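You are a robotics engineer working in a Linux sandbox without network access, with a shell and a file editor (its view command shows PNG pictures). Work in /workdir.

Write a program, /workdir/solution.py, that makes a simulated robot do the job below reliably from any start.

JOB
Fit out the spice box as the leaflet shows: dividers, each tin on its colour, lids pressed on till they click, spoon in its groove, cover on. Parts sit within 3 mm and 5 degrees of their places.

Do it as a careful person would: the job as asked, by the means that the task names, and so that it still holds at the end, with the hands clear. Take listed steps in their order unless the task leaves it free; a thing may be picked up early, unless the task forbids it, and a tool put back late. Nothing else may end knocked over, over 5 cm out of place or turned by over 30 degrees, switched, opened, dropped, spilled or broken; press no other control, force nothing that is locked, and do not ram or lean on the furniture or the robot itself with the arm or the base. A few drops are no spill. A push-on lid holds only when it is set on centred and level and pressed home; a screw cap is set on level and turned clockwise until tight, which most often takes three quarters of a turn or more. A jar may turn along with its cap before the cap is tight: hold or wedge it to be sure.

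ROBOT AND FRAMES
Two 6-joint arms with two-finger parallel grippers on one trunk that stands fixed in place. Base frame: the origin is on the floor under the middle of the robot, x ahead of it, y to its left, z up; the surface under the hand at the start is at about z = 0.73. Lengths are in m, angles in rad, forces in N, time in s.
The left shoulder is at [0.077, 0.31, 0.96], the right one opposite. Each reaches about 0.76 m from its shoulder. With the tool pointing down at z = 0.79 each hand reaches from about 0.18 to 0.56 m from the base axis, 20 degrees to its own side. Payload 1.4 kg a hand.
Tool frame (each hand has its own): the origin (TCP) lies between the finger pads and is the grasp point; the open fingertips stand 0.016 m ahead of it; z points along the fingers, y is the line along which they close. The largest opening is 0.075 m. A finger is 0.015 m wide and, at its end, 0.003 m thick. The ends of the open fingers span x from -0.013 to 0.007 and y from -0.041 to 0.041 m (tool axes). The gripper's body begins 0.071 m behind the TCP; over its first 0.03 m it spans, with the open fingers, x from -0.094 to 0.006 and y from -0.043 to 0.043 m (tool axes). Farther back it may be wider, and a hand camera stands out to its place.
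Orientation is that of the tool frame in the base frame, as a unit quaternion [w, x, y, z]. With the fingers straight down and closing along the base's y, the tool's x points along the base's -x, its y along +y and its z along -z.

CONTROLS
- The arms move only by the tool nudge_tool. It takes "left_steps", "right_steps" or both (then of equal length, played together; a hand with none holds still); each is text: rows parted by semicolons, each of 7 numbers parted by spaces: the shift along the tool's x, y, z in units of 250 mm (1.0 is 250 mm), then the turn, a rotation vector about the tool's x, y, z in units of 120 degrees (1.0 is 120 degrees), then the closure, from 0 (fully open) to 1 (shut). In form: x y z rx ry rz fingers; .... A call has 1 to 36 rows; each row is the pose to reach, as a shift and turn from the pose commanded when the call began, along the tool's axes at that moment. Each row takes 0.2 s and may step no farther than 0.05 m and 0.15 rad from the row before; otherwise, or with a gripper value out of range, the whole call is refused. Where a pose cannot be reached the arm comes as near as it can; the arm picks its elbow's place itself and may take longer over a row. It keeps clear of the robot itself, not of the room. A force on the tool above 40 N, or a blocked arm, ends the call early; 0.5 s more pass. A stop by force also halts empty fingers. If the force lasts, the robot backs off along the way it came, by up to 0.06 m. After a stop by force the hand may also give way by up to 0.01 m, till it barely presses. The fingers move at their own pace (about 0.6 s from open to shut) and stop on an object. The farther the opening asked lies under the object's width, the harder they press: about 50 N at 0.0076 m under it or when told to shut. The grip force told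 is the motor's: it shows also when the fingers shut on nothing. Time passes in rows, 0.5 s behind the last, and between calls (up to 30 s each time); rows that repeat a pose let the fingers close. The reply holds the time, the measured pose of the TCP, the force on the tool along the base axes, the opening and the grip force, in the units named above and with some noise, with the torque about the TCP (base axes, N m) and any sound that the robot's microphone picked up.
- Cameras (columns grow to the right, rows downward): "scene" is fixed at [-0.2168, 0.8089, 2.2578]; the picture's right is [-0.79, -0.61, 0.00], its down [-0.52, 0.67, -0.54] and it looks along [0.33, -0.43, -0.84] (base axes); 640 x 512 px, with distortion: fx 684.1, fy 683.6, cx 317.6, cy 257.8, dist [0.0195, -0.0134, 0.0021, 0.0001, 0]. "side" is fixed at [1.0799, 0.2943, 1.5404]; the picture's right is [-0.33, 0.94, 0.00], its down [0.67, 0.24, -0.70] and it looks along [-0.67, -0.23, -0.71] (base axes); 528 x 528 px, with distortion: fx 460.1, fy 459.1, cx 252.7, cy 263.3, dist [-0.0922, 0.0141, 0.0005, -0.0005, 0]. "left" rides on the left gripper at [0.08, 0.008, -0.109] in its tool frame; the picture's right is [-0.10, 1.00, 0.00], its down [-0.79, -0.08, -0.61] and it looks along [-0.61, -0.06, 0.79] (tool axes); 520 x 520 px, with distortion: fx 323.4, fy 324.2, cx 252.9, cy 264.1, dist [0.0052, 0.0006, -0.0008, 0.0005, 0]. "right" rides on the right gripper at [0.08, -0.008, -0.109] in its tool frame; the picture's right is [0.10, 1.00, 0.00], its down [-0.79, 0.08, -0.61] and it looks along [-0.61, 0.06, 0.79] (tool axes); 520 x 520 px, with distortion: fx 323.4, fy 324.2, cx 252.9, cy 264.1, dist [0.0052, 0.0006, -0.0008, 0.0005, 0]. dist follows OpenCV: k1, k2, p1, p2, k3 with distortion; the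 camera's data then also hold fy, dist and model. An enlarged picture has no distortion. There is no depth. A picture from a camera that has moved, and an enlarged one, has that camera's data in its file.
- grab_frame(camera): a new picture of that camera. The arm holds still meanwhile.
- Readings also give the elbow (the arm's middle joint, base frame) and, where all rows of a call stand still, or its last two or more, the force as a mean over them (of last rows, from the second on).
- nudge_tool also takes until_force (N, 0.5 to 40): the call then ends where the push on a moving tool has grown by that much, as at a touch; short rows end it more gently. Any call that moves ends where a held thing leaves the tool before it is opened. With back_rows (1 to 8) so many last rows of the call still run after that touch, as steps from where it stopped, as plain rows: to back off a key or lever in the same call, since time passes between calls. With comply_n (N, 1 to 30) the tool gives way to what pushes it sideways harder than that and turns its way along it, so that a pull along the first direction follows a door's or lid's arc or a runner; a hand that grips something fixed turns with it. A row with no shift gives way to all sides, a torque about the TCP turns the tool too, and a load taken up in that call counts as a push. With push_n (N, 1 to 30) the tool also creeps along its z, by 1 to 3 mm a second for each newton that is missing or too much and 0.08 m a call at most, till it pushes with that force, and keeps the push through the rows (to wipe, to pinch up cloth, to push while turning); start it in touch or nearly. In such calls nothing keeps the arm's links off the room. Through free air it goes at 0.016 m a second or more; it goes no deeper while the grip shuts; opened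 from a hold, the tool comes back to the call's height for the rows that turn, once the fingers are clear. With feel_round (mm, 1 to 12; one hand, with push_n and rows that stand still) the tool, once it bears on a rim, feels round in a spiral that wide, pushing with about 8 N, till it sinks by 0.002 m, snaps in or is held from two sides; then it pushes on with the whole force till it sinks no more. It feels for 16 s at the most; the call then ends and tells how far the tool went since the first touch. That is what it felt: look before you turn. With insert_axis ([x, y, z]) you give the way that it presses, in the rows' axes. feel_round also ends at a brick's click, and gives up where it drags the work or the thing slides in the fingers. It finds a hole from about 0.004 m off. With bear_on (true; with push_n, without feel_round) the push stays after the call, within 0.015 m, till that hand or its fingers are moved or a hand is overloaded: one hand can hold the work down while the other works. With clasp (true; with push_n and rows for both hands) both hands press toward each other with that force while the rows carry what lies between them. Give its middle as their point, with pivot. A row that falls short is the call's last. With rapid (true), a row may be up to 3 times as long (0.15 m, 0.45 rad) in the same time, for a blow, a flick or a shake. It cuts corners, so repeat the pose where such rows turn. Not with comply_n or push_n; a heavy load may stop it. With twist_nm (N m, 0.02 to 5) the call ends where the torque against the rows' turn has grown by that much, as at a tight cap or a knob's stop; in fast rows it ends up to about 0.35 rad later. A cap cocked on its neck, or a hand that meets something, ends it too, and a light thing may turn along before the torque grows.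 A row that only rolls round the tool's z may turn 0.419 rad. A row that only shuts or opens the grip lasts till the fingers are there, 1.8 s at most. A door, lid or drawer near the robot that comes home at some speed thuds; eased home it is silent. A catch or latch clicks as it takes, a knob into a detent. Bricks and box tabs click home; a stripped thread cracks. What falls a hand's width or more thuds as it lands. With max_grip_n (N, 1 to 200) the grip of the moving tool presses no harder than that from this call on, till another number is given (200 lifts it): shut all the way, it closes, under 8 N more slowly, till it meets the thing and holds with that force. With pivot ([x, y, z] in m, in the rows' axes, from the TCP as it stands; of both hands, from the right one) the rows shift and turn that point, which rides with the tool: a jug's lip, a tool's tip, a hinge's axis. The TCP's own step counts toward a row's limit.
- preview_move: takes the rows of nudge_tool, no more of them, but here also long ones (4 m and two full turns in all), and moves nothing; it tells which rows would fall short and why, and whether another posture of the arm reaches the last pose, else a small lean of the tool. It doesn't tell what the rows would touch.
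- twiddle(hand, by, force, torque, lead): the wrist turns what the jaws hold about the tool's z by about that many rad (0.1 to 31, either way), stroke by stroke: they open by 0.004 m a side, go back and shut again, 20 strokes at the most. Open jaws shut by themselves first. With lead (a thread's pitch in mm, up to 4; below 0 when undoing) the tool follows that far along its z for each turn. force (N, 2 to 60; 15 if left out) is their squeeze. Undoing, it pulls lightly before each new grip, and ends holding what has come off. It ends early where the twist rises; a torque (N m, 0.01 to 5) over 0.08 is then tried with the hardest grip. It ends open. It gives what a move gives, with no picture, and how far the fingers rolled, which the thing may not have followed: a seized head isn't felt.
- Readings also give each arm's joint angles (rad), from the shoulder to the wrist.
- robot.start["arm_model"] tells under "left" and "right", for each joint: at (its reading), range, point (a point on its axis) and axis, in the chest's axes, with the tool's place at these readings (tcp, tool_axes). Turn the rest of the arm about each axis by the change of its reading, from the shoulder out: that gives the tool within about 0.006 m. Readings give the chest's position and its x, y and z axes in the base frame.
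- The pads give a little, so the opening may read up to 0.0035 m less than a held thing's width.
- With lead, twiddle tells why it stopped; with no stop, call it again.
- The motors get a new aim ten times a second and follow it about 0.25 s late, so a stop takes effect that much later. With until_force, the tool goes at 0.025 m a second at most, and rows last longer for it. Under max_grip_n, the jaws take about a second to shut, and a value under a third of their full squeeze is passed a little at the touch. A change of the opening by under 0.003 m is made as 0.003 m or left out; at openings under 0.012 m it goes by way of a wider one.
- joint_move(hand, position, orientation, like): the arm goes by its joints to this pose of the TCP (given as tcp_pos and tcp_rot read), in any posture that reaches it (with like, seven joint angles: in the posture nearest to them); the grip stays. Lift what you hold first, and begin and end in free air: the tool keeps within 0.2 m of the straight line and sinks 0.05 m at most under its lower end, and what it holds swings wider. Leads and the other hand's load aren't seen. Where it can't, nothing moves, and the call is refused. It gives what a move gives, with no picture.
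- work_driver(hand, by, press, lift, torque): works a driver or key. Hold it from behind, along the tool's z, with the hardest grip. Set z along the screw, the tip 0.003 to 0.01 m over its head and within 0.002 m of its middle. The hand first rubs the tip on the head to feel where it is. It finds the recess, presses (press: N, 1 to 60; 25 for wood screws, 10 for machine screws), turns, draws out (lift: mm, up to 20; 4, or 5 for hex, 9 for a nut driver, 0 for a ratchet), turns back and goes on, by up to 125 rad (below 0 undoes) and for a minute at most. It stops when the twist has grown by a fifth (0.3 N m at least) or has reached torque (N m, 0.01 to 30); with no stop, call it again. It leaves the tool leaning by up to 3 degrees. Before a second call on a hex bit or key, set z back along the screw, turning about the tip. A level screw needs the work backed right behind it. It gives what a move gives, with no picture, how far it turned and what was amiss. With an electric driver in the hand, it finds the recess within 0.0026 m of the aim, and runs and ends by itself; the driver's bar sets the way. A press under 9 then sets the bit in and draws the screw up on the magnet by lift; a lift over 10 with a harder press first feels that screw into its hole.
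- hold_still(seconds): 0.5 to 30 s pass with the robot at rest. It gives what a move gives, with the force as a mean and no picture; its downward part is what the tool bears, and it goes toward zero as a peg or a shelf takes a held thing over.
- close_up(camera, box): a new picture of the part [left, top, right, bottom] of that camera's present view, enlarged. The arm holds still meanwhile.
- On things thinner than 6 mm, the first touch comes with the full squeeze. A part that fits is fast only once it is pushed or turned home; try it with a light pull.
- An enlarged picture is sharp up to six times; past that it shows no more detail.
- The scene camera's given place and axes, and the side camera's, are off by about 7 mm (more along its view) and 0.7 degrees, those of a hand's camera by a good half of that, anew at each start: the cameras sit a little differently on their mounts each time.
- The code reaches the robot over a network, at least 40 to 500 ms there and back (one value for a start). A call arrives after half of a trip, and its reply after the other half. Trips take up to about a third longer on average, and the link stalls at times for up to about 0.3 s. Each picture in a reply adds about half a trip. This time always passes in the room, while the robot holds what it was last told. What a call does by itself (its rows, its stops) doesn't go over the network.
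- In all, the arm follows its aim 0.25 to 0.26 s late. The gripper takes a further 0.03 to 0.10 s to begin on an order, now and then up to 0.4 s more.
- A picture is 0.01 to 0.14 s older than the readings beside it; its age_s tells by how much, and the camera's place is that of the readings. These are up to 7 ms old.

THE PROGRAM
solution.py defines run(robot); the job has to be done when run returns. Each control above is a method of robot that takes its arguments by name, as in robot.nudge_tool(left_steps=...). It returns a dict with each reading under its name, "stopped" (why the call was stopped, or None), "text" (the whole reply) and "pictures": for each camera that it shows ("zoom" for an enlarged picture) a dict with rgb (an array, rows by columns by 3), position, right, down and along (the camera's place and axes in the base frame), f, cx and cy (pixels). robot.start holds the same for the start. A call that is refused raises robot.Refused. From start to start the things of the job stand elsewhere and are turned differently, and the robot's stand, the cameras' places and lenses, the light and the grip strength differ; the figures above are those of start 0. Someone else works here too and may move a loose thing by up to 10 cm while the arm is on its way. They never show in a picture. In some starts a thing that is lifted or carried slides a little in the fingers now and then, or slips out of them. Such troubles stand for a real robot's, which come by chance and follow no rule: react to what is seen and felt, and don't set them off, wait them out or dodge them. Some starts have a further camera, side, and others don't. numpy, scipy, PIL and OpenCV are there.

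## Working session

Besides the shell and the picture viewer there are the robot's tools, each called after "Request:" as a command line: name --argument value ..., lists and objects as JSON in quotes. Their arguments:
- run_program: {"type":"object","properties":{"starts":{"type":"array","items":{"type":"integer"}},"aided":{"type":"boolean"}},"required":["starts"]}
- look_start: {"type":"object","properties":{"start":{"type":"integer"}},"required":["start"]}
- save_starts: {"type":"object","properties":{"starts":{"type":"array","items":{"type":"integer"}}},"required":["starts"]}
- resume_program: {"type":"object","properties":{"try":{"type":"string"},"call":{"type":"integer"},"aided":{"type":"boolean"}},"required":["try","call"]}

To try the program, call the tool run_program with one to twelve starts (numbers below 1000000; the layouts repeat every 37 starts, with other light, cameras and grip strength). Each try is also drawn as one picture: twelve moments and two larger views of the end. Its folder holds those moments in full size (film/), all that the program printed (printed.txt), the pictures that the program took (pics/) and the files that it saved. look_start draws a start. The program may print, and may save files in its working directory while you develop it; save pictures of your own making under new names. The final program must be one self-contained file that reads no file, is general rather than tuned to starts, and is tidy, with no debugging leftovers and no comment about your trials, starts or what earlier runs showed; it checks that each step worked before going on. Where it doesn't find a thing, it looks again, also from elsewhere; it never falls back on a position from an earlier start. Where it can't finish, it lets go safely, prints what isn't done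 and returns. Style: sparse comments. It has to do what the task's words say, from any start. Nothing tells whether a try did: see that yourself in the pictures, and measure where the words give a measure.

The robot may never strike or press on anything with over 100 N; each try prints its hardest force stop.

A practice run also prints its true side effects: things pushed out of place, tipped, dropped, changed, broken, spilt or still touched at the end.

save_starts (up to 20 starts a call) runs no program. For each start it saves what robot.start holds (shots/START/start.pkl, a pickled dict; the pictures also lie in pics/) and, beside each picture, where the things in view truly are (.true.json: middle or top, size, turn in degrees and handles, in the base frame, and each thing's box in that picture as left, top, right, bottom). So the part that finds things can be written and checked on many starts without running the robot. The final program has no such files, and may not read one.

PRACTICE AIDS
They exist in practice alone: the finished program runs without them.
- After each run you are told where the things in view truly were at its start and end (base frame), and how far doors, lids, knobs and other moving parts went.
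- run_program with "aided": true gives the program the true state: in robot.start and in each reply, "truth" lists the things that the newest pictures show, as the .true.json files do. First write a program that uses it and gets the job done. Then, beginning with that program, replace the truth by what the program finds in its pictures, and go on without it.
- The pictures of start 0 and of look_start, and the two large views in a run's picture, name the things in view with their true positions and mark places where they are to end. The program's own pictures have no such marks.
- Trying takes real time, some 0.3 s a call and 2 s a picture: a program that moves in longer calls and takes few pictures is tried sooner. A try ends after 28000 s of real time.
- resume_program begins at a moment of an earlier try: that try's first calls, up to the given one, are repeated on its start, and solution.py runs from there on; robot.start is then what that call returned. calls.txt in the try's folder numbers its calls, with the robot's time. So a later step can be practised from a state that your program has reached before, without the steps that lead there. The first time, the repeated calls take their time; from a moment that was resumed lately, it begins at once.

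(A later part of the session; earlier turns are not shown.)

```bash
cd /workdir && cat src/job.py
```

```text
from calib import *  #dev
from grasps import *  #dev
from plan0 import *  #dev
from devkit import mm, note, snap  #dev

SAFE = TABLE + 0.17
RELAY = 1.2
RIM = 0.007


def aloft(T):
    """T, moved up to the safe height and out from the robot's plate."""
    return frame(np.maximum(T[:3, 3], [0.25, -1, SAFE]), T[:3, :3])


class Job:
    def __init__(self, robot):
        self.link = Link(robot)
        self.arms = [Arm(self.link, name) for name in ("left", "right")]
        self.world = World()
        self.bare = np.zeros((0, 2))
        self.trip = None
        for thing in self.world.parts:
            thing.grasps = grasps_for(thing)

    def other(self, arm):
        return self.arms[arm is self.arms[0]]

    # Looking round

    def survey(self):
        """Look over the table with both hands, learn the arms' errors from the box, and find the things."""
        world, views, sightings = self.world, [], []

        def look(arm):
            view = arm.look()
            views.append(view)
            fit = sight_box(view)
            if fit:
                sightings.append((view, inv(view.T) @ fit.T, fit.info))
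            return view

        def adjust():
            if not sightings:
                raise Trouble("the box was not found")
            view, seen, _ = max(sightings, key=lambda s: s[2][2, 2])
            T = view.T @ seen
            world.box.put(calibrate(self.arms, sightings, flat(*T[:2, 3], TABLE + FLOOR, yaw_of(T)))[0])
            for view in views:
                view.arm.place(view)

        for arm in self.arms:
            find_mount(arm, [look(arm)])
            arm.closure = 1.0
            for pose in SURVEY[arm.name]:
                arm.move(survey_pose(arm, *pose), rest=3)
                look(arm)
            adjust()
            arm.closure, own = 0.0, []
            for T in calibration_poses(arm, world.box.T[:3, 3], 4):
                arm.move(T, rest=3)
                own.append(look(arm))
            find_mount(arm, own)
            self.park(arm)
        adjust()
        world.find_room(views)
        plan = Plan(views)
        for thing in [world.cover, world.rack, *sorted(world.tins, key=lambda t: t.colour == "black"),
                      *world.lids, world.spoon]:
            thing.sure = (  #dev
            world.locate(thing, plan)
            )  #dev
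        note("survey", [f"{t.name[:3]}{t.sure * 100:.0f}" for t in world.things if hasattr(t, "sure")])  #dev
        self.bare = plan.bare()

    def find(self, thing):
        """Look for a thing anew: first round where it was last, then all over the table."""
        world, views = self.world, []
        centres = [] if thing.last is None else [thing.last]
        centres += [np.array([x, y, TABLE]) for x, y in SEARCH]
        for k, centre in enumerate(centres):
            arm = self.nearest_arm(centre)
            arm.closure, arm.skew = 1.0, np.eye(4)
            if not self.other(arm).holding:
                self.park(self.other(arm))
            for T in lookouts(world, arm, centre):
                self.travel(arm, T)
                views.append(arm.look())
            near = k == 0 and thing.last is not None
            area = np.repeat(centre[:2], 2) + [-0.14, 0.14, -0.14, 0.14] if near else AREA
            sure = world.locate(thing, Plan(views, area)) if views else 0
            note(" find", thing.name, k, len(views), "%.2f" % sure, "c", self.link.robot.count())  #dev
            if sure:
                return
        raise Trouble(f"the {thing.name} was not found")

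    # Moving about

    def park(self, arm):
        arm.skew = np.eye(4)
        if np.linalg.norm(arm.true(arm.aim)[:3, 3] - park_pose(arm)[:3, 3]) > 0.02:
            self.travel(arm, park_pose(arm))

    def watch(self, arm):
        """Have an idle arm look at the box from its own side."""
        T = watch_pose(arm, self.world.box.T[:3, 3])
        if np.linalg.norm(untwist(inv(arm.true(arm.aim)) @ T)) > 0.08:
            arm.closure, arm.skew = 0.0, np.eye(4)
            self.travel(arm, T)

    def travel(self, arm, T):
        """To T by way of the safe height, round the leaflet."""
        start = arm.true(arm.aim)
        path = arm.route(start, T)
        if np.linalg.norm(T[:2, 3] - start[:2, 3]) > 0.04 or np.linalg.norm(untwist(inv(start) @ T)[3:]) > 0.3:
            A, B = (arm.nearest(aloft(P)) for P in (start, T))
            level = arm.route(A, B)
            for pull in (0.0, 0.04, 0.08, 0.12, 0.16):
                bow = np.sin(np.pi * np.arange(1, len(level)) / len(level)) ** 0.5
                path = [arm.nearest(aloft(flat(-pull * b, 0) @ P)) for b, P in zip(bow, level[:-1])] + [B]
                if min(self.world.headroom(P) for P in path) > min(0.015, *map(self.world.headroom, (A, B))) - 0.002:
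                    break
            path = arm.route(start, A) + path + arm.route(B, T)
        arm.follow(path + [T] * 2)
        arm.sync()
        if np.linalg.norm(arm.pose()[:3, 3] - T[:3, 3]) > 0.025:
            raise Trouble(f"the {arm.name} arm does not get to its place")

    # Planning

    def efforts(self, thing, T, tight):
        return [efforts(self.world, arm, thing, thing.grasps, T, tight) for arm in self.arms]

    def cheapest(self, thing, picks, places, care=1.0):
        return min((Trip(arm, thing, thing.grasps, a, b, care) for arm, a, b in zip(self.arms, picks, places)),
                   key=lambda t: t.cost)

    def nearest_arm(self, point):
        return min((arm for arm in self.arms if not arm.holding), key=lambda a: np.linalg.norm(a.chain.base - point[:2]))

    def drawing(self, thing, length):
        """A trip that draws a thing this far toward the nearer shoulder."""
        arm = self.nearest_arm(thing.T[:3, 3])
        toward = unit(arm.chain.base - thing.T[:2, 3])
        touches = touches_for(thing, toward)
        ends = [efforts(self.world, arm, thing, touches, flat(*toward * s) @ thing.T, False) for s in (0, length)]
        return Trip(arm, thing, touches, *ends)

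    def plan(self, thing):
        """The next trip: to the thing's seat, or to a spot on the table from where that is easier."""
        box = self.world.box
        inside = np.linalg.norm((inv(box.T @ thing.seat) @ thing.T)[:3, 3]) < 0.009
        picks, places = self.efforts(thing, thing.T, inside), self.efforts(thing, box.T @ thing.seat, True)
        trip = self.cheapest(thing, picks, picks if inside else places)
        trip.final, trip.inside, total = True, inside, trip.cost
        if total > RELAY + 0.2 and thing.kind != "divider" and not inside:
            for spot in self.spots(thing):
                first = self.cheapest(thing, picks, self.efforts(thing, spot, True), 0.4)
                second = self.cheapest(thing, self.efforts(thing, spot, False), places)
                if RELAY + first.cost + second.cost < total:
                    trip, total = first, RELAY + first.cost + second.cost
        if thing.kind == "lid" and not trip.final and trip.cost > 3 or thing.kind == "lid" and not np.isfinite(total):
            far = np.linalg.norm(self.nearest_arm(thing.T[:3, 3]).chain.base - thing.T[:2, 3])
            trip = min(trip, self.drawing(thing, max(far - 0.6, 0.03)), key=lambda t: t.cost)
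        if not np.isfinite(trip.cost):
            raise Trouble(f"the {thing.name} is out of reach")
        turn = yaw_of(inv(box.T @ thing.seat) @ trip.target)
        if len(thing.symmetry) < 3:
            turn = min(thing.symmetry, key=lambda yaw: abs(wrap(yaw - turn)))
        trip.box, trip.seat = box, thing.seat @ flat(0, 0, 0, turn)
        return trip

    def spots(self, thing):
        """Free places on the table where a thing can be put down, handy for both arms."""
        world = self.world
        xy = lattice((0.2, -0.25), (0.55, 0.45), 0.01)
        bare = cKDTree(self.bare)
        xy = xy[[bare.query(p + disc(thing.radius + 0.006, 0.008))[0].max() < 0.005 for p in xy]]
        gap = world.distance(np.column_stack([xy, np.full(len(xy), TABLE + 0.004)]), world.others(thing))
        xy, chosen = xy[gap > thing.radius + 0.02], []
        for wish in ((0.33, 0.02), (0.38, -0.06), (0.33, 0.12), (0.42, 0.0)) if len(xy) else ():
            p = xy[np.argmin(np.linalg.norm(xy - wish, axis=1))]
            if all(np.linalg.norm(p - c) > 0.02 for c in chosen):
                chosen.append(p)
        return [flat(*p, TABLE, yaw) for p in chosen for yaw in (turns(6) if len(thing.symmetry) < 3 else [0])]

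    def pair_lids(self):
        """Give each tin the lid that is easiest to bring to it."""
        world = self.world
        seats = [tin.seat @ flat(0, 0, NECK) for tin in world.tins]
        places = [self.efforts(world.lids[0], world.box.T @ seat, True) for seat in seats]
        costs = np.zeros((len(seats), len(seats)))
        for i, lid in enumerate(world.lids):
            if lid.T is not None:
                picks = self.efforts(lid, lid.T, False)
                costs[i] = [min(self.cheapest(lid, picks, p).cost, 4) for p in places]
        for lid, k in zip(world.lids, linear_sum_assignment(costs)[1]):
            lid.tin, lid.seat, lid.name = world.tins[k], seats[k], f"lid of the {world.tins[k].name}"
        world.parts[9:15] = sorted(world.lids, key=lambda lid: 1 if lid.T is None else lid.T[0, 3])

    # Taking and leaving

    def sight(self, trip, within):
        """Place anew the thing that the hand is about to take; returns the tool's pose for the grasp."""
        world, thing = self.world, trip.thing
        view, turn = trip.arm.look(), inv(thing.stand(thing.T)) @ trip.source
        if thing in world.rack.riders and within > 0.01:
            fit = world.fit(world.rack, world.rack.T, view)
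            note(" rack %.2f/%d" % (fit.support, fit.count), mm(untwist(inv(world.rack.T) @ fit.T)))  #dev
            if fit.support < 0.4:
                raise Missing(world.rack)
            world.rack.put(fit.T)
        if thing.kind == "divider":
            fit = Fit([view], thing.shape, thing.T, [0.002, 0.001, 0.0005, 0.003, 0.002, 0.005],
                      world.around(thing, thing.T), [0, 0.002, 0, 0, 0, 0], (0.002, 0.001))
        else:
            fit = world.fit(thing, thing.T, view, within)
        note(" seen %.2f/%d" % (fit.support, fit.count), mm(untwist(inv(thing.T) @ fit.T)), "c", self.link.robot.count())  #dev
        snap(self, [fit])  #dev
        if fit.support < 0.4:
            raise Missing(thing)
        thing.put(fit.T)
        trip.source = thing.stand(thing.T) @ turn
        return trip.source @ trip.grasp.T

    def opening(self, trip, T):
        """As wide an opening as is of use and fits between the things around."""
        for opening in np.linspace(trip.grasp.wide, trip.grasp.loose, 4):
            P, room = hand_points(round(opening, 4))
            if self.world.clearance(apply(T, P), room, trip.thing) > 0.002:
                break
        return opening

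    def approach(self, trip):
        """Bring the fingers to their place at the thing, looking twice on the way."""
        arm, T, mate = trip.arm, trip.source @ trip.grasp.T, self.other(trip.arm)
        if min(np.linalg.norm(mate.pose()[:2, 3] - P[:2, 3]) for P in (T, trip.target)) < 0.27 or mate.pose()[2, 3] < 0.96:
            self.park(mate)
        height = max(0.03, TABLE + 0.075 - T[2, 3])
        arm.closure, arm.skew = 1 - self.opening(trip, T) / OPEN, np.eye(4)
        self.travel(arm, arm.nearest(raised(T, height)))
        arm.descend(raised(self.sight(trip, 0.012), -0.002 if trip.grasp.width else 0.004), height - 0.006)
        T = self.sight(trip, 0.004)
        n = self.link.robot.count()  #dev
        miss = arm.trim(T, [0, 0, 0.01], 0.0013, 0.0015) if trip.grasp.width else np.zeros(4)
        note(" trim", self.link.robot.count() - n, mm(miss))  #dev
        return T, miss

    def draw(self, trip):
        """Draw a thing over the table with the shut fingertips."""
        arm, thing, way = trip.arm, trip.thing, trip.target[:3, 3] - trip.source[:3, 3]
        T, _ = self.approach(trip)
        force = 4.0 * (thing.kind == "lid")
        arm.send([arm.pressing(arm.order(frame(way * max(s, 0)) @ T), TIP, force * min(1, 5 * s + 1))
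                  for s in np.linspace(-0.2, 1, 30)])
        note(" drawn", mm(untwist(inv(frame(way) @ T) @ arm.pose())), arm.reading("wrist_force"))  #dev
        arm.move(raised(arm.pose(), 0.05), 0.008)
        thing.put(frame(way) @ thing.T)
        self.world.lose(thing)

    def draw_box(self):
        """Draw the box a little nearer if it stands at the end of the arms' reach."""
        world, box = self.world, self.world.box
        places = [self.efforts(d, box.T @ d.seat, True) for d in world.dividers]
        far = max(self.cheapest(d, p, p).cost for d, p in zip(world.dividers, places))
        wall = apply(box.T, np.insert(border(0.0995, 0.088, 0.01) - [0, 0.01825], 2, -0.005, 1))
        for length in (0.045, 0.035) if far > 4 else ():
            trip = self.trip = self.drawing(box, length)
            if np.isfinite(trip.cost):
                way = (trip.target - trip.source)[:3, 3]
                note("box", trip.arm.name, "draw cost %.2f far %.3f" % (trip.cost, far), length, world.distance(wall + way, world.others(box)).min())  #dev
                if world.distance(wall + way, world.others(box)).min() > 0.002:
                    return self.draw(trip)

    def pick(self, trip):
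        world, arm, thing, grasp = self.world, trip.arm, trip.thing, trip.grasp
        T, miss = self.approach(trip)
        if thing.kind == "spoon":
            arm.slide(-UP * (0.003 + max(-miss[2], 0)), 0.001)
        trip.held = inv(arm.pose()) @ trip.source
        trip.held[1, 3] = 0
        arm.grip(0)
        note(" grip", arm.reading("opening"), arm.reading("grip_force"))  #dev
        if abs(arm.reading("opening") + 0.001 - grasp.width) > 0.0035:
            arm.grip(self.opening(trip, T))
            raise Missing(thing)
        if thing.kind in ("tin", "lid") and not trip.inside:
            self.bare = np.vstack([self.bare, disc(0.035, 0.004) + thing.T[:2, 3]])
        world.take(thing)
        arm.holding = max(grasp.width - 0.005, 0.0015)
        if not trip.inside:
            arm.slide(UP * 0.02, 0.005)

    def let_go(self, trip):
        arm, T = trip.arm, trip.arm.pose()
        trip.thing.put(T @ trip.held)
        arm.holding = 0
        arm.grip(self.opening(trip, T))
        arm.slide(UP * max(0.035, TABLE + 0.095 - T[2, 3]), 0.006)
        arm.sync()

    def put_down(self, trip):
        arm, thing = trip.arm, trip.thing
        goal, arm.skew = trip.target @ inv(trip.held), np.eye(4)
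        self.travel(arm, arm.nearest(raised(goal, 0.055)))
        arm.descend(raised(goal, -0.004), 0.03)
        self.let_go(trip)
        thing.put(flat(*thing.T[:2, 3], TABLE, yaw_of(thing.T)))

    # Watching the work in the box

    def views(self, trip, anew=False):
        """A picture from the working hand and one from the other, each set right by the box.

        At first the working hand tells where the box stands; after that the still one tells how it moves.
        """
        world, box, arm, tin = self.world, self.world.box, trip.arm, trip.thing.tin
        own = arm.look()
        far = self.other(arm).zoom(apply(box.T, lattice((-0.105, -0.11, -0.01), (0.105, 0.075, 0.06), 0.1)))
        for part in gripper_parts(own.opening):
            far.block(apply(own.tool, part), 0.005)
        self.said, self.debug = "", []  #dev

        def sight(view, sigma, search):
            scene = world.scene(*box.load(tin))
            if arm.holding:
                scene.append((trip.thing.shape, own.tool @ trip.held))
            fit = Fit([view], box.outline(tin), box.T, sigma, scene, search)
            self.said += " %.2f/%d " % (fit.support, fit.count) + mm(untwist(inv(box.T) @ fit.T))  #dev
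            self.debug.append(fit)  #dev
            return fit

        def correct(view, fit, lasting=True):
            shift = box.T @ inv(fit.T)
            view.T, view.tool = shift @ view.T, shift @ view.tool
            if lasting:
                view.arm.skew = shift @ view.arm.skew

        if anew:
            fit = sight(own, [0.01, 0.01, 0.004, 0.012, 0.012, 0.05], [0.01, 0.01, 0, 0, 0, 0.05])
        else:
            fit = sight(far, [0.004, 0.004, 0.0004, 0.003, 0.003, 0.03], [0.006, 0.006, 0, 0, 0, 0.04])
        if fit.support < 0.3:
            note(self.said); snap(self, self.debug)  #dev
            raise Missing(box)
        box.put(upright(frame(np.r_[fit.T[:2, 3], box.T[2, 3]], fit.T[:3, :3])))
        correct(own if anew else far, fit, anew)
        if anew:
            correct(far, sight(far, [0.01, 0.01, 0.01, 0.01, 0.01, 0.02], [0.012, 0.012, 0, 0, 0, 0.02]))
        else:
            correct(own, sight(own, [0.001, 0.001, 0.0015, 0.003, 0.003, 0.003], [0.003, 0.003, 0.003, 0, 0, 0]))
        trip.views = own, far
        return own, far

    def observe(self, trip, anew=False):
        """The held thing's pose from its seat."""
        world, thing = self.world, trip.thing
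        views = self.views(trip, anew)
        tool = inv(trip.held)
        pinch = flat(*apply(tool, [0, 0, 0.005]), np.arctan2(-tool[0, 1], tool[1, 1]))
        fit = Fit(views, thing.shape, views[0].tool @ trip.held, [0.004, 0.0006, 0.004, 0.006, 0.06, 0.005],
                  world.scene(), [0.003, 0, 0.005, 0, 0.08, 0], (0.002, 0.0012, 0.0008), 0.03, pinch)
        trip.held = inv(views[0].tool) @ fit.T
        X = inv(world.box.T @ trip.seat) @ fit.T
        snap(self, self.debug + [fit])  #dev
        note("  obs", mm(untwist(X)), "| %.2f/%d" % (fit.support, fit.count), mm(untwist(trip.grasp.T @ trip.held)), "|" + self.said, "| F", trip.arm.reading("wrist_force")[2], "c", self.link.robot.count())  #dev
        return X

    def refit(self, trip, thing):
        """Place anew a tin or a lid that stands in the box."""
        world = self.world
        scene = world.scene(thing, thing.tin)
        if trip.arm.holding:
            scene.append((trip.thing.shape, trip.views[0].tool @ trip.held))
        fit = Fit(trip.views, thing.shape, thing.T, [0.002, 0.002, 0.0005, 0.002, 0.002, 0.001], scene,
                  [0.003, 0.003, 0, 0, 0, 0], (0.002, 0.0012, 0.0008), 0.03)
        if fit.count > 40 and fit.support > 0.45:
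            world.stow(thing, frame(np.r_[fit.T[:2, 3], thing.T[2, 3]], thing.T[:3, :3]))
        self.said += " %.2f/%d:%.1f,%.1f" % (fit.support, fit.count, *(world.offset(thing)[:2, 3] * 1000))  #dev

    def check(self, trip):
        """See where the thing has come to rest, and whether the tins still stand in their places."""
        world, thing = self.world, trip.thing
        guess = inv(world.box.T) @ thing.T
        views = self.views(trip)
        fit = Fit(views, thing.shape, world.box.T @ guess,
                  [0.005, 0.005, 0.005, 0.03, 0.03, 0.05 if len(thing.symmetry) < 3 else 0.001],
                  world.scene(thing), [0.004, 0.004, 0.004, 0, 0, 0], (0.002, 0.0012, 0.0008), 0.03)
        X = inv(world.box.T @ trip.seat) @ fit.T
        snap(self, self.debug + [fit])  #dev
        note("  rests", mm(untwist(X)), "| %.2f/%d" % (fit.support, fit.count), "|" + self.said, "c", self.link.robot.count())  #dev
        if fit.support < 0.25:
            raise Missing(thing)
        level = X[2, 3] < 0.002 and tilt_of(X) < 0.06
        thing.fast = thing.fast and X[2, 3] < 0.004
        world.stow(thing, world.box.T @ trip.seat @ (flat(*X[:2, 3], 0, yaw_of(X)) if level else X))
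        thing.done = level and world.placed(thing) and (thing.kind != "lid" or thing.fast)
        self.said = "   others"  #dev
        for tin in world.tins if thing.kind != "cover" else ():
            top = tin.load()[-1]
            if top.done and top is not thing and tin is not thing.tin:
                self.refit(trip, top)
                top.done = world.placed(top)
        note(self.said)  #dev

    # Setting things in

    def hover(self, trip, height):
        if not trip.inside:
            self.travel(trip.arm, trip.arm.nearest(trip.goal(height)))
        self.watch(self.other(trip.arm))
        trip.bias = np.zeros(3)
        return self.observe(trip, True)

    def sway(self, trip, X, rows, sizes):
        """Bring the held thing slowly toward a pose from its seat, while the wrist sways it."""
        arm = trip.arm
        way = untwist(inv(arm.aim) @ arm.order(trip.goal(0, frame(trip.bias) @ X)))
        arm.wiggle([arm.aim @ twist(way * min(1, k / (rows - 4))) for k in range(1, rows + 1)],
                   trip.held[:3, 3], trip.box.T @ trip.seat, sizes)
        return self.observe(trip)

    def lower(self, trip, X, rows=14, sizes=(0.003, 0.003, 0.012)):
        """Sway down to a pose in free air, and learn how far the arm trails."""
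        seen = self.sway(trip, X, rows, sizes)
        trip.bias -= [0.7, 0.7, 0.9] * np.clip(seen[:3, 3] - X[:3, 3], -0.006, 0.006)
        trip.bias = np.clip(trip.bias, [-0.008, -0.008, -0.005], 0.008)
        return seen

    def settle(self, trip, X):
        """From X, bring the held thing onto its seat or just over it, as near the middle as the arm can."""
        for attempt in range(6):
            if X[2, 3] < 0.002 and np.hypot(*X[:2, 3]) < 0.0013 + 0.0002 * attempt and abs(yaw_of(X)) < 0.04:
                return
            if X[2, 3] < 0.005:
                trip.arm.slide(UP * (trip.goal(0.006)[2, 3] - trip.arm.true(trip.arm.aim)[2, 3]), 0.003)
            X = self.lower(trip, flat(0, 0, 0.0004))
            if X[2, 3] > 0.007 and attempt:
                break
        if X[2, 3] > 0.004:
            raise Trouble(f"the {trip.thing.name} does not go down onto its seat")

    def set_divider(self, trip):
        arm, half, bias = trip.arm, trip.thing.radius, np.zeros(3)
        X = self.hover(trip, 0.05)
        if not trip.inside:
            arm.descend(trip.goal(0.031), 0.012)
            X = self.observe(trip)
        for step in range(14):
            target, foot = trip.box.T @ trip.seat, trip.held[:3, 3]
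            ends = X[2, 3] + half * X[2, 0] * np.array([-1, 1])
            if ends.max() < 0.0012:
                return
            if ends.max() < 0.0268:
                way = untwist(inv(arm.aim) @ arm.order(trip.goal(max(X[2, 3] - 0.012, -0.005))))
                arm.wiggle([arm.aim @ twist(way * min(1, k / 9)) for k in range(1, 13)], foot, target, [0.002, 0.002, 0.012])
            else:
                bias -= 0.6 * np.r_[X[:2, 3], yaw_of(X)]
                pitch = np.clip(untwist(X)[4], -0.02, 0.02) * (ends.min() < 0.0265)
                T = trip.goal(0.029 - half * abs(pitch), flat(*bias[:2], 0, bias[2]) @ frame(R=rot([0, pitch, 0])))
                arm.wiggle([arm.order(raised(arm.lag(T), -0.007 * min(1, k / 24))) for k in range(1, 31)],
                           foot, target, [0.0025, 0.005, 0.026])
            X = self.observe(trip)
        raise Trouble(f"the {trip.thing.name} does not go into its slots")

    def set_tin(self, trip):
        X = self.hover(trip, 0.06)
        if not trip.inside:
            self.lower(trip, flat(0, 0, 0.036))
            X = self.lower(trip, flat(0, 0, 0.008), 18)
        self.settle(trip, X)

    def hook(self, trip):
        """Tip the lid a little, so that its low edge finds its way round the tin's neck."""
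        arm, tin, seat = trip.arm, trip.thing.tin, trip.box.T @ trip.seat
        inward = np.r_[seat[:2, :2].T @ unit(arm.chain.base - seat[:2, 3]), 0]
        tilt = frame(R=rot(0.07 * np.cross(UP, inward)))
        for attempt in range(5):
            self.refit(trip, tin)
            note("   tin", self.said.split()[-1])  #dev
            over = flat(*(inv(trip.box.T @ trip.seat) @ tin.T)[:2, 3]) @ frame(0.0012 * inward) @ tilt
            arm.move(trip.goal(0.02, over), 0.01, 0)
            self.lower(trip, raised(over, 0.011), 14, (0.004, 0.004, 0))
            X = self.sway(trip, raised(over, 0.003), 28, (0.004, 0.004, 0))
            if X[2, 3] < RIM - 0.0014:
                return
            arm.slide(UP * 0.025)
            self.observe(trip)
        raise Trouble(f"the {trip.thing.name} does not go on")

    def press(self, trip, limit):
        """Press straight down on the held thing until it clicks, then ease off."""
        arm, force = trip.arm, 0
        rest = arm.aim
        for more in (10, 7, 4, 3, 3, 3, 3, 3):
            arm.send([arm.pressing(rest, trip.held[:3, 3], force + more * k / 6) for k in range(1, 7)])
            force += more
            note("  push", force, arm.reading("wrist_force"), self.link.sounds)  #dev
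            if self.clicked() or np.linalg.norm(arm.reading("wrist_force")) > limit:
                break
        arm.send([arm.pressing(rest, trip.held[:3, 3], f) for f in np.linspace(force, 0, 12)])

    def clicked(self):
        return "snap" in self.link.sounds or "click" in self.link.sounds

    def pull(self, trip):
        """Lift the lid a little, and see whether its tin comes along."""
        tin = trip.thing.tin
        self.lower(trip, flat(0, 0, 0.011))
        lid = trip.views[0].tool @ trip.held
        scene = self.world.scene(tin) + [(trip.thing.shape, lid)]
        along, left = (Fit(trip.views, tin.shape, T, [0.002, 0.002, 0.0005, 0.01, 0.01, 0.001], scene,
                           [0.003, 0.003, 0, 0, 0, 0], (0.001, 0.0008), 0.03) for T in (lid @ flat(0, 0, -NECK), tin.T))
        note("   pull %.2f/%d %.2f/%d" % (along.support, along.count, left.support, left.count))  #dev
        return along.support > left.support

    def set_lid(self, trip):
        lid = trip.thing
        X = self.hover(trip, 0.04)
        self.link.sounds = ""
        if X[2, 3] > RIM - 0.0014 and not lid.fast:
            self.hook(trip)
        for limit in () if lid.fast else (28, 32):
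            if not self.clicked():
                self.sway(trip, flat(0, 0, 0.001), 16, (0.004, 0.004, 0))
                self.press(trip, limit)
        lid.fast = lid.fast or self.clicked() or self.pull(trip)
        if not lid.fast:
            raise Trouble(f"the {lid.name} does not click")
        if self.link.sounds: self.pull(trip)  #dev
        self.settle(trip, self.observe(trip))

    def set_spoon(self, trip):
        X = self.hover(trip, 0.06)
        if not trip.inside:
            self.lower(trip, flat(0, 0, 0.026))
            X = self.lower(trip, flat(0, 0, 0.008))
        self.settle(trip, X)

    def set_cover(self, trip):
        X = self.hover(trip, 0.06)
        if not trip.inside:
            self.lower(trip, flat(0, 0, 0.03))
            X = self.lower(trip, flat(0, 0, 0.013))
        for attempt in range(5):
            X = self.sway(trip, flat(0, 0, 0.001 - 0.002 * attempt), 30, (0.004, 0.004, 0.02))
            if X[2, 3] < 0.0012:
                return
        raise Trouble("the cover does not go on")

    # The job

    def step(self, thing):
        """One trip with a thing, or the rest of it."""
        world = self.world
        for lost in (world.box, world.rack if thing in world.rack.riders else thing):
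            if lost.T is None and not (lost is thing and self.holding()):
                self.find(lost)
        if not self.holding():
            self.trip = None
            self.trip = trip = self.plan(thing)
            note(thing.name, trip.arm.name, "inside" if trip.inside else "final" if trip.final else "relay" if trip.grasp.width else "draw", "cost %.2f lean %.0f" % (trip.cost, np.degrees(trip.grasp.lean)), "bend %.2f %.2f" % tuple(trip.arm.chain.bend(trip.arm.posture(T @ trip.grasp.T)) for T in (trip.source, trip.target)), "t", self.link.last["t"], "call", self.link.robot.count())  #dev
            if not trip.grasp.width:
                return self.draw(trip)
            self.pick(trip)
        if not self.trip.final:
            return self.put_down(self.trip)
        getattr(self, "set_" + thing.kind)(self.trip)
        self.let_go(self.trip)
        self.check(self.trip)

    def holding(self):
        return any(arm.holding for arm in self.arms)

    def recover(self, trouble):
        """Draw the working hand back after something has gone wrong."""
        trip = self.trip
        if isinstance(trouble, Missing):
            self.world.lose(trouble.thing)
        if trip is None:
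            return
        arm = trip.arm
        if arm.holding and arm.reading("opening") < arm.holding:
            trip.thing.put(arm.pose() @ trip.held)
            self.world.lose(trip.thing)
            arm.holding = 0
        for _ in range(4) if not trip.inside or not arm.holding else ():
            try:
                arm.slide(UP * np.clip(TABLE + 0.13 - arm.pose()[2, 3], 0.002, 0.1), 0.005)
                return arm.sync()
            except Trouble:
                continue

    def work(self):
        world = self.world
        try:
            if not world.box.tries:
                world.box.tries = 1
                self.draw_box()
        except Trouble as trouble:
            self.recover(trouble)
        while world.todo():
            thing = world.todo()[0]
            if self.holding():
                thing = self.trip.thing
            if thing.kind == "lid" and thing.tin is None:
                self.pair_lids()
            thing.tries += 1
            if thing.tries > 9:
                raise Trouble(f"the {thing.name} could not be put in its place")
            try:
                self.step(thing)
            except Trouble as trouble:
                note("TROUBLE", trouble, "c", self.link.robot.count())  #dev
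                self.recover(trouble)
            self.after(thing)  #dev
```

```bash
cd /workdir && cat src/core.py src/kin.py src/fit.py src/tones.py
```

```text
import cv2
import numpy as np
from scipy.optimize import linear_sum_assignment
from scipy.spatial import cKDTree
from scipy.spatial.transform import Rotation

UP = np.array([0.0, 0.0, 1.0])


def unit(v):
    v = np.asarray(v, float)
    return v / (np.linalg.norm(v, axis=-1, keepdims=True) + 1e-12)


def wrap(a, period=2 * np.pi):
    return (a + period / 2) % period - period / 2


def rot(w):
    return cv2.Rodrigues(np.asarray(w, float).reshape(3, 1))[0]


def rotvec(R):
    return Rotation.from_matrix(R).as_rotvec()


def frame(p=(0, 0, 0), R=None):
    T = np.eye(4)
    T[:3, 3] = p
    if R is not None:
        T[:3, :3] = R
    return T


def flat(x, y, z=0.0, yaw=0.0):
    return frame((x, y, z), rot(UP * yaw))


def inv(T):
    return frame(-T[:3, :3].T @ T[:3, 3], T[:3, :3].T)


def apply(T, P):
    return np.asarray(P, float) @ T[:3, :3].T + T[:3, 3]


def twist(d):
    return frame(d[:3], rot(d[3:]))


def untwist(T):
    return np.r_[T[:3, 3], rotvec(T[:3, :3])]


def yaw_of(T):
    return float(np.arctan2(T[1, 0], T[0, 0]))


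def tilt_of(T):
    return float(np.arccos(np.clip(abs(T[2, 2]), 0, 1)))


def upright(T, pitched=False):
    """T without its tilt, or with no other tilt than that of its x axis."""
    return flat(*T[:3, 3], yaw_of(T)) @ frame(R=rot([0, -np.arcsin(T[2, 0]) * pitched, 0]))


def orthonormal(R):
    U, _, Vt = np.linalg.svd(R)
    return U @ Vt


def from_quat(q):
    return Rotation.from_quat([q[1], q[2], q[3], q[0]]).as_matrix()


def to_quat(R):
    x, y, z, w = Rotation.from_matrix(R).as_quat()
    return [float(w), float(x), float(y), float(z)]


class View:
    """A picture with its lens and the camera's pose T in the base frame."""

    def __init__(self, pic):
        self.rgb = np.asarray(pic["rgb"])
        self.img = self.rgb.astype(np.float32)
        self.h, self.w = self.rgb.shape[:2]
        self.f = np.array([pic["f"], pic.get("fy", pic["f"])], float)
        self.c = np.array([pic["cx"], pic["cy"]], float)
        self.dist = np.array(pic.get("dist", np.zeros(5)), float)
        axes = np.column_stack([pic["right"], pic["down"], pic["along"]])
        self.told = frame(pic["position"], orthonormal(axes))
        self.T = self.told
        self.blocked = np.zeros((self.h, self.w), np.uint8)
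        self.maps = None

    def pixels(self, Pc):
        """Pixels of points given in the camera's frame."""
        xy = Pc[..., :2] / np.maximum(Pc[..., 2:], 1e-4)
        if self.dist.any():
            k1, k2, p1, p2, k3 = self.dist
            x, y = xy[..., 0], xy[..., 1]
            r2 = np.minimum(x * x + y * y, 2.0)
            s = 1 + r2 * (k1 + r2 * (k2 + r2 * k3))
            xy = np.stack([x * s + 2 * p1 * x * y + p2 * (r2 + 2 * x * x),
                           y * s + p1 * (r2 + 2 * y * y) + 2 * p2 * x * y], -1)
        return xy * self.f + self.c

    def project(self, P):
        return self.pixels(apply(inv(self.T), P))

    def bearings(self, uv):
        uv = np.asarray(uv, float)
        xy = (uv - self.c) / self.f
        for _ in range(6 if self.dist.any() else 0):
            xy = xy + (uv - self.pixels(np.concatenate([xy, np.ones_like(xy[..., :1])], -1))) / self.f
        return np.concatenate([xy, np.ones_like(xy[..., :1])], -1)

    def on_plane(self, uv, z):
        d = self.bearings(uv) @ self.T[:3, :3].T
        return self.T[:3, 3] + d * (z - self.T[2, 3]) / np.minimum(d[..., 2:], -1e-3)

    def clear(self, uv):
        """Which pixels lie in the picture and not behind the gripper."""
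        u, v = np.clip(uv[..., 0], 0, self.w - 1).astype(int), np.clip(uv[..., 1], 0, self.h - 1).astype(int)
        return (u > 1) & (u < self.w - 3) & (v > 1) & (v < self.h - 3) & (self.blocked[v, u] == 0)

    def block(self, P, margin):
        """Mark the hull of these points as hidden."""
        hull = cv2.convexHull(np.clip(self.project(P), -1e4, 1e4).astype(np.int32))
        cv2.fillConvexPoly(self.blocked, hull, 1)
        cv2.polylines(self.blocked, [hull], True, 1, int(self.f[0] * margin))

    def sample(self, uv, img=None):
        img = self.img if img is None else img
        uv = np.asarray(uv, np.float32)
        n = uv.size // 2
        grid = np.zeros((max(1, -(-n // 1024)) * 1024, 2), np.float32)
        grid[:n] = uv.reshape(-1, 2)
        out = cv2.remap(img, grid.reshape(-1, 1024, 2), None, cv2.INTER_LINEAR, borderMode=cv2.BORDER_REPLICATE)
        return out.reshape((-1,) + img.shape[2:])[:n].reshape(uv.shape[:-1] + img.shape[2:])
from core import *  #dev

MOUNT = {"left": twist([0.08, 0.00796, -0.11, -0.49665, -0.54731, 1.60136]),
         "right": twist([0.08, -0.00796, -0.11, -0.53415, -0.4831, 1.41528])}
JOINTS = [0, 1, 3, 4, 5, 6]
STRETCHED = np.array([0, np.pi / 2, 0, 0, np.pi / 2, 0])
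DOWN = np.diag([-1.0, 1.0, -1.0])


def pointing(yaw, lean=0.0):
    """Tool axes with the camera looking toward yaw and the fingers leaning that way."""
    return rot(UP * yaw) @ rot([0, -lean, 0]) @ DOWN


class Chain:
    """One arm's kinematics as its motors know them."""

    def __init__(self, start, name):
        m = start["arm_model"][name]
        chest = np.round(start["chest position"], 3)
        self.at = np.array(m["at"])[JOINTS]
        self.range = np.array(m["range"])[JOINTS]
        self.point = np.array(m["point"])[JOINTS] + chest
        self.axis = unit(np.array(m["axis"])[JOINTS])
        self.tip = frame(np.array(m["tcp"]) + chest, orthonormal(np.array(m["tool_axes"]).T))
        links = self.links(STRETCHED)
        self.point = np.array([apply(T, p) for T, p in zip(links, self.point)])
        self.axis = np.round([T[:3, :3] @ a for T, a in zip(links, self.axis)])
        tip = links[-1] @ self.tip
        self.tip, self.at = frame(tip[:3, 3], np.round(tip[:3, :3])), STRETCHED
        self.base = self.point[0, :2].copy()
        self.wrist = apply(inv(self.tip), [self.point[4, 0], self.point[5, 1], self.point[5, 2]])

    def links(self, q):
        T, out = np.eye(4), []
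        for p, a, turn in zip(self.point, self.axis, q - self.at):
            R = rot(a * turn)
            T = T @ frame(p - R @ p, R)
            out.append(T)
        return out

    def fk(self, q):
        return self.links(q)[-1] @ self.tip

    def axes(self, q):
        links = self.links(q)
        return (np.array([apply(T, p) for T, p in zip(links, self.point)]),
                np.array([T[:3, :3] @ a for T, a in zip(links, self.axis)]), links[-1] @ self.tip)

    def jacobian(self, q):
        P, A, T = self.axes(q)
        return np.vstack([np.cross(A, T[:3, 3] - P).T, A.T])

    def joints(self, T):
        P = self.point
        W = apply(T, self.wrist)
        az = np.arctan2(W[1] - P[0, 1], W[0] - P[0, 0])
        R = rot(-UP * az) @ T[:3, :3]
        pitch, side = np.arctan2(-R[2, 2], R[0, 2]), np.arcsin(np.clip(R[1, 2], -1, 1))
        hand = P[4, 0] - P[3, 0]
        x = np.hypot(*(W[:2] - P[0, :2])) - (P[1, 0] - P[0, 0]) - hand * np.cos(pitch)
        z = W[2] - P[1, 2] + hand * np.sin(pitch)
        a, fore = P[2, 0] - P[1, 0], P[3] - P[2]
        b = np.hypot(fore[0], fore[2])
        c = np.clip((x * x + z * z - a * a - b * b) / (2 * a * b), -1, 1)
        bend = np.arccos(c)
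        upper = np.arctan2(-z, x) - np.arctan2(b * np.sin(bend), a + b * c)
        elbow = bend + np.arctan2(fore[2], fore[0])
        rest = (rot([0, pitch, 0]) @ rot(UP * side)).T @ R @ self.tip[:3, :3].T
        roll = np.arctan2(rest[2, 1], rest[1, 1])
        return STRETCHED + [az * self.axis[0, 2], upper, elbow, wrap(pitch - upper - elbow),
                            side * self.axis[4, 2], roll * self.axis[5, 0]]

    def slack(self, q):
        """How far the joints are from a limit, or the elbow from being straight."""
        return min(*(q - self.range[:, 0]), *(self.range[:, 1] - q), self.bend(q) / 4)

    def bend(self, q):
        fore = self.point[3] - self.point[2]
        return q[2] - np.arctan2(fore[2], fore[0])
from core import *  #dev

ANY, SKIP = np.zeros(3), np.full(3, np.nan)
LIGHTER = unit([1, 1, 1])
WARMER = unit([0.55, 0.2, -0.75])


class Shape:
    """A thing's edges and solids in its own frame.

    An edge has a face on its left and one on its right, and an expected change of log colour:
    `rim` from the thing to what lies behind it, `crease` from the left face to the right one.
    """

    def __init__(self):
        self.rows = np.zeros((0, 7, 3))
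        self.walls, self.blocks, self.drums = [], [], []
        self.trust = 1.0

    def add(self, *columns):
        self.rows = np.concatenate([self.rows, np.stack(np.broadcast_arrays(*columns, self.trust), 1)])

    def line(self, a, b, left=UP, right=UP, rim=SKIP, crease=SKIP, step=0.004):
        a, b = np.asarray(a, float), np.asarray(b, float)
        n = max(2, round(np.linalg.norm(b - a) / step))
        self.add(a + np.outer((np.arange(n) + 0.5) / n, b - a), unit(b - a), left, right, rim, crease)

    def outline(self, corners, z, rim=SKIP, crease=SKIP, face="top", step=0.004):
        """A level polygon, anticlockwise: a solid's top or foot, a hole's mouth, or paint."""
        for a, b in zip(corners, np.roll(corners, -1, 0)):
            a, b = np.r_[a, z], np.r_[b, z]
            self.line(a, b, *self.faces(face, unit(np.cross(b - a, UP))), rim, crease, step)

    def ring(self, r, z, rim=SKIP, crease=SKIP, face="top", at=(0, 0), n=48):
        a = np.linspace(0, 2 * np.pi, n, endpoint=False)
        out = np.column_stack([np.cos(a), np.sin(a), 0 * a])
        self.add(np.r_[at, z] + r * out, np.cross(UP, out), *self.faces(face, out), rim, crease)

    @staticmethod
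    def faces(face, out):
        slope = 0.8 * out + 0.6 * UP
        return {"top": (UP, out), "foot": (out, -UP), "mouth": (-out, UP), "paint": (UP, UP), "band": (out, out),
                "above slope": (UP, slope), "below slope": (slope, out)}[face]

    def block(self, low, high):
        self.blocks.append((low, high))

    def edges(self, eye):
        """Points, tangents, expected contrasts and weights of the edges that face the eye."""
        P, D, left, right, rim, crease, trust = self.rows.transpose(1, 0, 2)
        look = unit(eye - P)
        a, b = np.sum(left * look, 1, keepdims=True), np.sum(right * look, 1, keepdims=True)
        want = np.where((a > 0) & (b > 0), crease, np.where(a > 0, rim, -rim))
        ok = (np.maximum(a, b)[:, 0] > 0.12) & ~np.isnan(want[:, 0])
        parts = [(P[ok], D[ok], want[ok], trust[ok, 0])]
        for r, z0, z1, rim in self.walls:
            far = np.hypot(*eye[:2])
            for side in (1, -1) if far > 1.5 * r else ():
                a = np.arctan2(eye[1], eye[0]) + side * np.arccos(r / far)
                P = np.array([[r * np.cos(a), r * np.sin(a), z] for z in np.arange(z0, z1, 0.0015)])
                parts.append((P, np.tile(side * UP, (len(P), 1)), np.tile(rim, (len(P), 1)), np.ones(len(P))))
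        return [np.concatenate(c) for c in zip(*parts)]

    def hides(self, eye, P, grow=0.0):
        """Which of the points P lie behind one of the solids."""
        d = P - eye
        d = np.where(np.abs(d) < 1e-9, 1e-9, d)
        end = 1 - 0.0003 / np.linalg.norm(d, axis=1)
        hidden = np.zeros(len(P), bool)
        for low, high in self.blocks:
            t0, t1 = (np.subtract(low, grow) - eye) / d, (np.add(high, grow) - eye) / d
            hidden |= np.maximum(np.minimum(t0, t1).max(1), 0) < np.minimum(np.maximum(t0, t1).min(1), end)
        for r, z0, z1 in self.drums:
            a, b = np.sum(d[:, :2] ** 2, 1), d[:, :2] @ eye[:2]
            root = np.sqrt(np.maximum(b * b - a * (eye[:2] @ eye[:2] - (r + grow) ** 2), 0))
            t0, t1 = (z0 - grow - eye[2]) / d[:, 2], (z1 + grow - eye[2]) / d[:, 2]
            enter = np.maximum((-b - root) / a, np.minimum(t0, t1))
            hidden |= np.maximum(enter, 0) < np.minimum(np.minimum((-b + root) / a, np.maximum(t0, t1)), end)
        return hidden

    def distance(self, P):
        """How far each of the points P lies outside the solids."""
        gaps = [np.maximum(low - P, P - high) for low, high in self.blocks]
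        gaps += [np.column_stack([np.hypot(P[:, 0], P[:, 1]) - r, np.maximum(z0 - P[:, 2], P[:, 2] - z1)])
                 for r, z0, z1 in self.drums]
        return np.min([np.linalg.norm(np.maximum(g, 0), axis=1) + np.minimum(g.max(1), 0) for g in gaps], 0)


class Group:
    """Shapes that keep their poses to each other."""

    def __init__(self, parts):
        self.parts = parts

    def edges(self, eye):
        found = []
        for shape, T in self.parts:
            P, D, want, trust = shape.edges(apply(inv(T), eye))
            found.append((apply(T, P), D @ T[:3, :3].T, want, trust))
        return [np.concatenate(c) for c in zip(*found)]

    def hides(self, eye, P, grow=0.0):
        return np.any([shape.hides(apply(inv(T), eye), apply(inv(T), P), grow) for shape, T in self.parts], 0)


class Trace:
    """A shape's visible edges in one view, with the picture's contrast across each of them."""

    def __init__(self, view, shape, T, others, reach):
        self.view = view
        eye = apply(inv(T), view.T[:3, 3])
        P, D, want, trust = shape.edges(eye)
        W = apply(T, P)
        ok = (apply(inv(view.T), W)[:, 2] > 0.02) & view.clear(view.project(W)) & ~shape.hides(eye, P, -0.0001)
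        for other, pose in others:
            ok[ok] = ~other.hides(apply(inv(pose), view.T[:3, 3]), apply(inv(pose), W[ok]), 0.001)
        along = view.project(apply(T, P + 1e-4 * D)) - view.project(W)
        scale = view.f[0] / np.linalg.norm(P - eye, axis=1)
        ok &= np.linalg.norm(along, axis=1) > 2e-5 * scale
        self.P, self.trust, self.scale, want, along = P[ok], trust[ok], scale[ok], want[ok], unit(along[ok])
        self.uv, self.normal = view.project(W[ok]), np.column_stack([-along[:, 1], along[:, 0]])
        if not ok.any():
            return
        self.span = int(np.clip(reach * np.median(self.scale), 3, 70))
        self.steps = np.arange(-self.span, self.span + 1.0)
        at = self.uv[:, None] + self.normal[:, None] * np.arange(-self.span - 2, self.span + 3)[:, None]
        strip = sum(view.sample(at + k * along[:, None]) for k in (-1.5, -0.5, 0.5, 1.5)) / 4
        self.slope = strip[:, 2:] - strip[:, :-2]
        logs = np.log(strip + 12)
        change = logs[:, 3:-1] - logs[:, 1:-3]
        score = np.where(want.any(1)[:, None], np.einsum("nsc,nc->ns", change, want), np.linalg.norm(change, axis=2))
        self.score = np.maximum(score, 0) * view.clear(at[:, 2:-2])

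    def jacobian(self, T):
        """How each edge moves across itself, in pixels, with a twist of the thing."""
        C = inv(self.view.T) @ T
        X, n = apply(C, self.P), self.normal * self.view.f
        g = np.column_stack([n, -np.sum(n * X[:, :2], 1) / X[:, 2]]) / X[:, 2:] @ C[:3, :3]
        return np.hstack([g, np.cross(self.P, g)])

    def match(self, faint):
        s, i = self.score, np.arange(len(self.P))
        peak = (s >= np.roll(s, 1, 1)) & (s >= np.roll(s, -1, 1)) & (s > faint)
        best = np.argmax(peak * s ** 0.5 * np.exp(-1.5 * (self.steps / self.span) ** 2), 1)
        self.found = peak[i, best] & (np.abs(self.steps[best]) < self.span)
        line = np.einsum("nsc,nc->ns", self.slope, unit(self.slope[i, best + 1]))
        a, b, c = line[i, best], line[i, best + 1], line[i, best + 2]
        fine = np.clip(0.5 * (c - a) / np.maximum(2 * b - a - c, 1e-3), -0.8, 0.8)
        self.seen = self.uv + self.normal * (self.steps[best] + fine)[:, None]
        self.weight = self.found * self.trust * np.minimum(s[i, best] / (3 * faint), 1)

    def miss(self, T):
        return np.sum((self.seen - self.view.project(apply(T, self.P))) * self.normal, 1)


class Fit:
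    """The pose T that lays a shape's edges on those in the views, near a guess.

    The guess's spread `sigma` and the range to `search` are twists of the frame `about`, given in the shape's.
    """

    def __init__(self, views, shape, guess, sigma, others=(), search=None, reach=(0.003, 0.0015, 0.001), faint=0.05,
                 about=np.eye(4)):
        R = about[:3, :3]
        self.basis = np.block([[R, np.cross(about[:3, 3], R.T).T], [0 * R, R]])
        self.T, self.support, self.count, self.info = guess, 0.0, 0, np.zeros((6, 6))
        self.look = lambda r: [t for t in (Trace(v, shape, self.T, others, r) for v in views) if len(t.P)]
        if search is not None:
            self.search(np.asarray(search, float))
        prior = np.linalg.inv(self.basis * np.square(sigma) @ self.basis.T)
        for r in reach:
            self.traces = self.look(r)
            if not self.traces:
                self.support = self.count = 0
                return
            for t in self.traces:
                t.match(faint)
            weight = np.concatenate([t.weight for t in self.traces])
            span = np.concatenate([np.full(len(t.P), t.span) for t in self.traces])
            J = np.vstack([t.jacobian(self.T) for t in self.traces])
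            for soft in (0.4, 0.3, 0.2, 0.15, 0.15):
                miss = np.concatenate([t.miss(self.T) for t in self.traces])
                w = weight / (1 + (miss / (soft * span)) ** 2) ** 2
                self.info = (J.T * w) @ J
                pull = (J.T * w) @ miss - prior @ untwist(inv(guess) @ self.T)
                self.T = self.T @ twist(np.linalg.solve(self.info + prior, pull))
        self.good = (weight > 0) & (np.abs(miss) < np.maximum(0.3 * span, 0.9))
        self.support, self.count = self.good.mean(), int(self.good.sum())
        self.spread = np.sqrt(np.diag(np.linalg.inv(self.info + prior)))

    def search(self, half):
        """Move to the best pose on a grid of this half width in each of the six freedoms."""
        traces = self.look(0.001)
        if not traces:
            return
        lever = np.r_[1, 1, 1, np.full(3, max(np.linalg.norm(t.P, axis=1).max() for t in traces))]
        used = np.count_nonzero(half)
        cell = max((np.prod(2 * (half * lever)[half > 0]) / 6000) ** (1 / used), 0.0005)
        axes = [np.linspace(-h, h, 1 + 2 * int(np.ceil(h * k / cell))) for h, k in zip(half, lever)]
        grid = np.stack(np.meshgrid(*axes), -1).reshape(-1, 6).astype(np.float32)
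        total = np.zeros(len(grid))
        for t in self.look(np.linalg.norm(half * lever) + 0.001):
            score = (t.score / (t.score + 0.2)).astype(np.float32)
            wide = int(cell * np.median(t.scale) / 2)
            score = cv2.dilate(score, np.ones((1, 2 * wide + 1), np.uint8))
            score = np.pad(score, ((0, 0), (1, 1)))
            J = (t.jacobian(self.T) @ self.basis).astype(np.float32)
            for i in range(len(J)):
                total += score[i, np.clip(grid @ J[i] + t.span + 1.5, 0, 2 * t.span + 2).astype(int)]
        best = np.argmax(total * (1 - 0.03 * np.sum((grid / np.maximum(half, 1e-9)) ** 2, 1)))
        self.T = self.T @ twist(self.basis @ grid[best])
from core import *  #dev

# Log colour of each material: red less green, blue less green, green less the table's; then their spreads.
MATERIALS = {
    "table": (0.16, -0.29, 0.0, 0.06, 0.09, 0.6),
    "red": (0.9, -0.1, -0.9, 0.28, 0.15, 0.6),
    "yellow": (0.19, -1.15, -0.1, 0.12, 0.35, 0.7),
    "green": (-0.55, -0.53, -0.3, 0.3, 0.2, 0.6),
    "blue": (-0.33, 0.45, -0.55, 0.25, 0.25, 0.6),
    "purple": (0.35, 0.52, -0.75, 0.18, 0.28, 0.6),
    "black": (0.02, -0.01, -1.0, 0.09, 0.12, 0.5),
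    "felt": (0.9, 0.2, -1.1, 0.3, 0.15, 0.6),
    "brown": (0.36, -0.17, -0.75, 0.15, 0.1, 0.45),
    "steel": (-0.02, 0.0, 0.05, 0.08, 0.1, 0.5),
    "paper": (0.01, -0.03, 0.1, 0.07, 0.1, 0.5),
    "knob": (0.0, 0.0, -0.85, 0.1, 0.12, 0.3),
    "brass": (0.18, -0.75, 0.0, 0.15, 0.25, 0.7),
    "cinnamon": (0.45, -0.26, -0.68, 0.08, 0.08, 0.35),
    "ginger": (0.18, -0.38, -0.08, 0.05, 0.06, 0.35),
    "seeds": (-0.05, -0.5, -0.18, 0.09, 0.09, 0.45),
    "pepper": (0.05, -0.02, -1.12, 0.06, 0.07, 0.35),
    "cloves": (0.21, -0.07, -1.05, 0.06, 0.07, 0.35),
}
FILLINGS = {"red": "cinnamon", "yellow": "ginger", "green": "seeds", "blue": "seeds", "black": "pepper",
            "purple": "cloves"}


def tones(view):
    """Log colours with the camera's cast and exposure taken out, judged by the table's wood."""
    logs = np.log(cv2.GaussianBlur(view.img, (0, 0), 0.7) + 10)
    out = np.dstack([logs[..., 0] - logs[..., 1], logs[..., 2] - logs[..., 1], logs[..., 1]])
    some = out[::4, ::4][(view.blocked[::4, ::4] == 0) & (view.img[::4, ::4].max(2) < 250)]
    some, wood = some[some[:, 2] > np.log(70)], np.array([0.16, -0.29, np.log(140)])
    found = wood
    for radius in (0.2, 0.12, 0.1):
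        near = some[np.linalg.norm(some[:, :2] - found[:2], axis=1) < radius]
        found = np.median(near, 0) if len(near) > 150 else found
    return (out - found + [*wood[:2], 0]).astype(np.float32)


def likeness(view, material):
    if view.maps is None:
        view.maps = {"tones": tones(view)}
    if material == "bare" and material not in view.maps:
        light = cv2.GaussianBlur(view.maps["tones"][..., 2], (0, 0), 1.2)
        edges = cv2.dilate(np.abs(light - cv2.GaussianBlur(light, (0, 0), 3)), np.ones((5, 5), np.uint8))
        view.maps[material] = likeness(view, "table") / (1 + (edges / 0.05) ** 4)
    if material not in view.maps:
        m = np.array(MATERIALS[material], np.float32)
        d = np.sum(((view.maps["tones"] - m[:3]) / m[3:]) ** 2, 2)
        view.maps[material] = 1 / (1 + (d / 2) ** 3)
    return view.maps[material]
```

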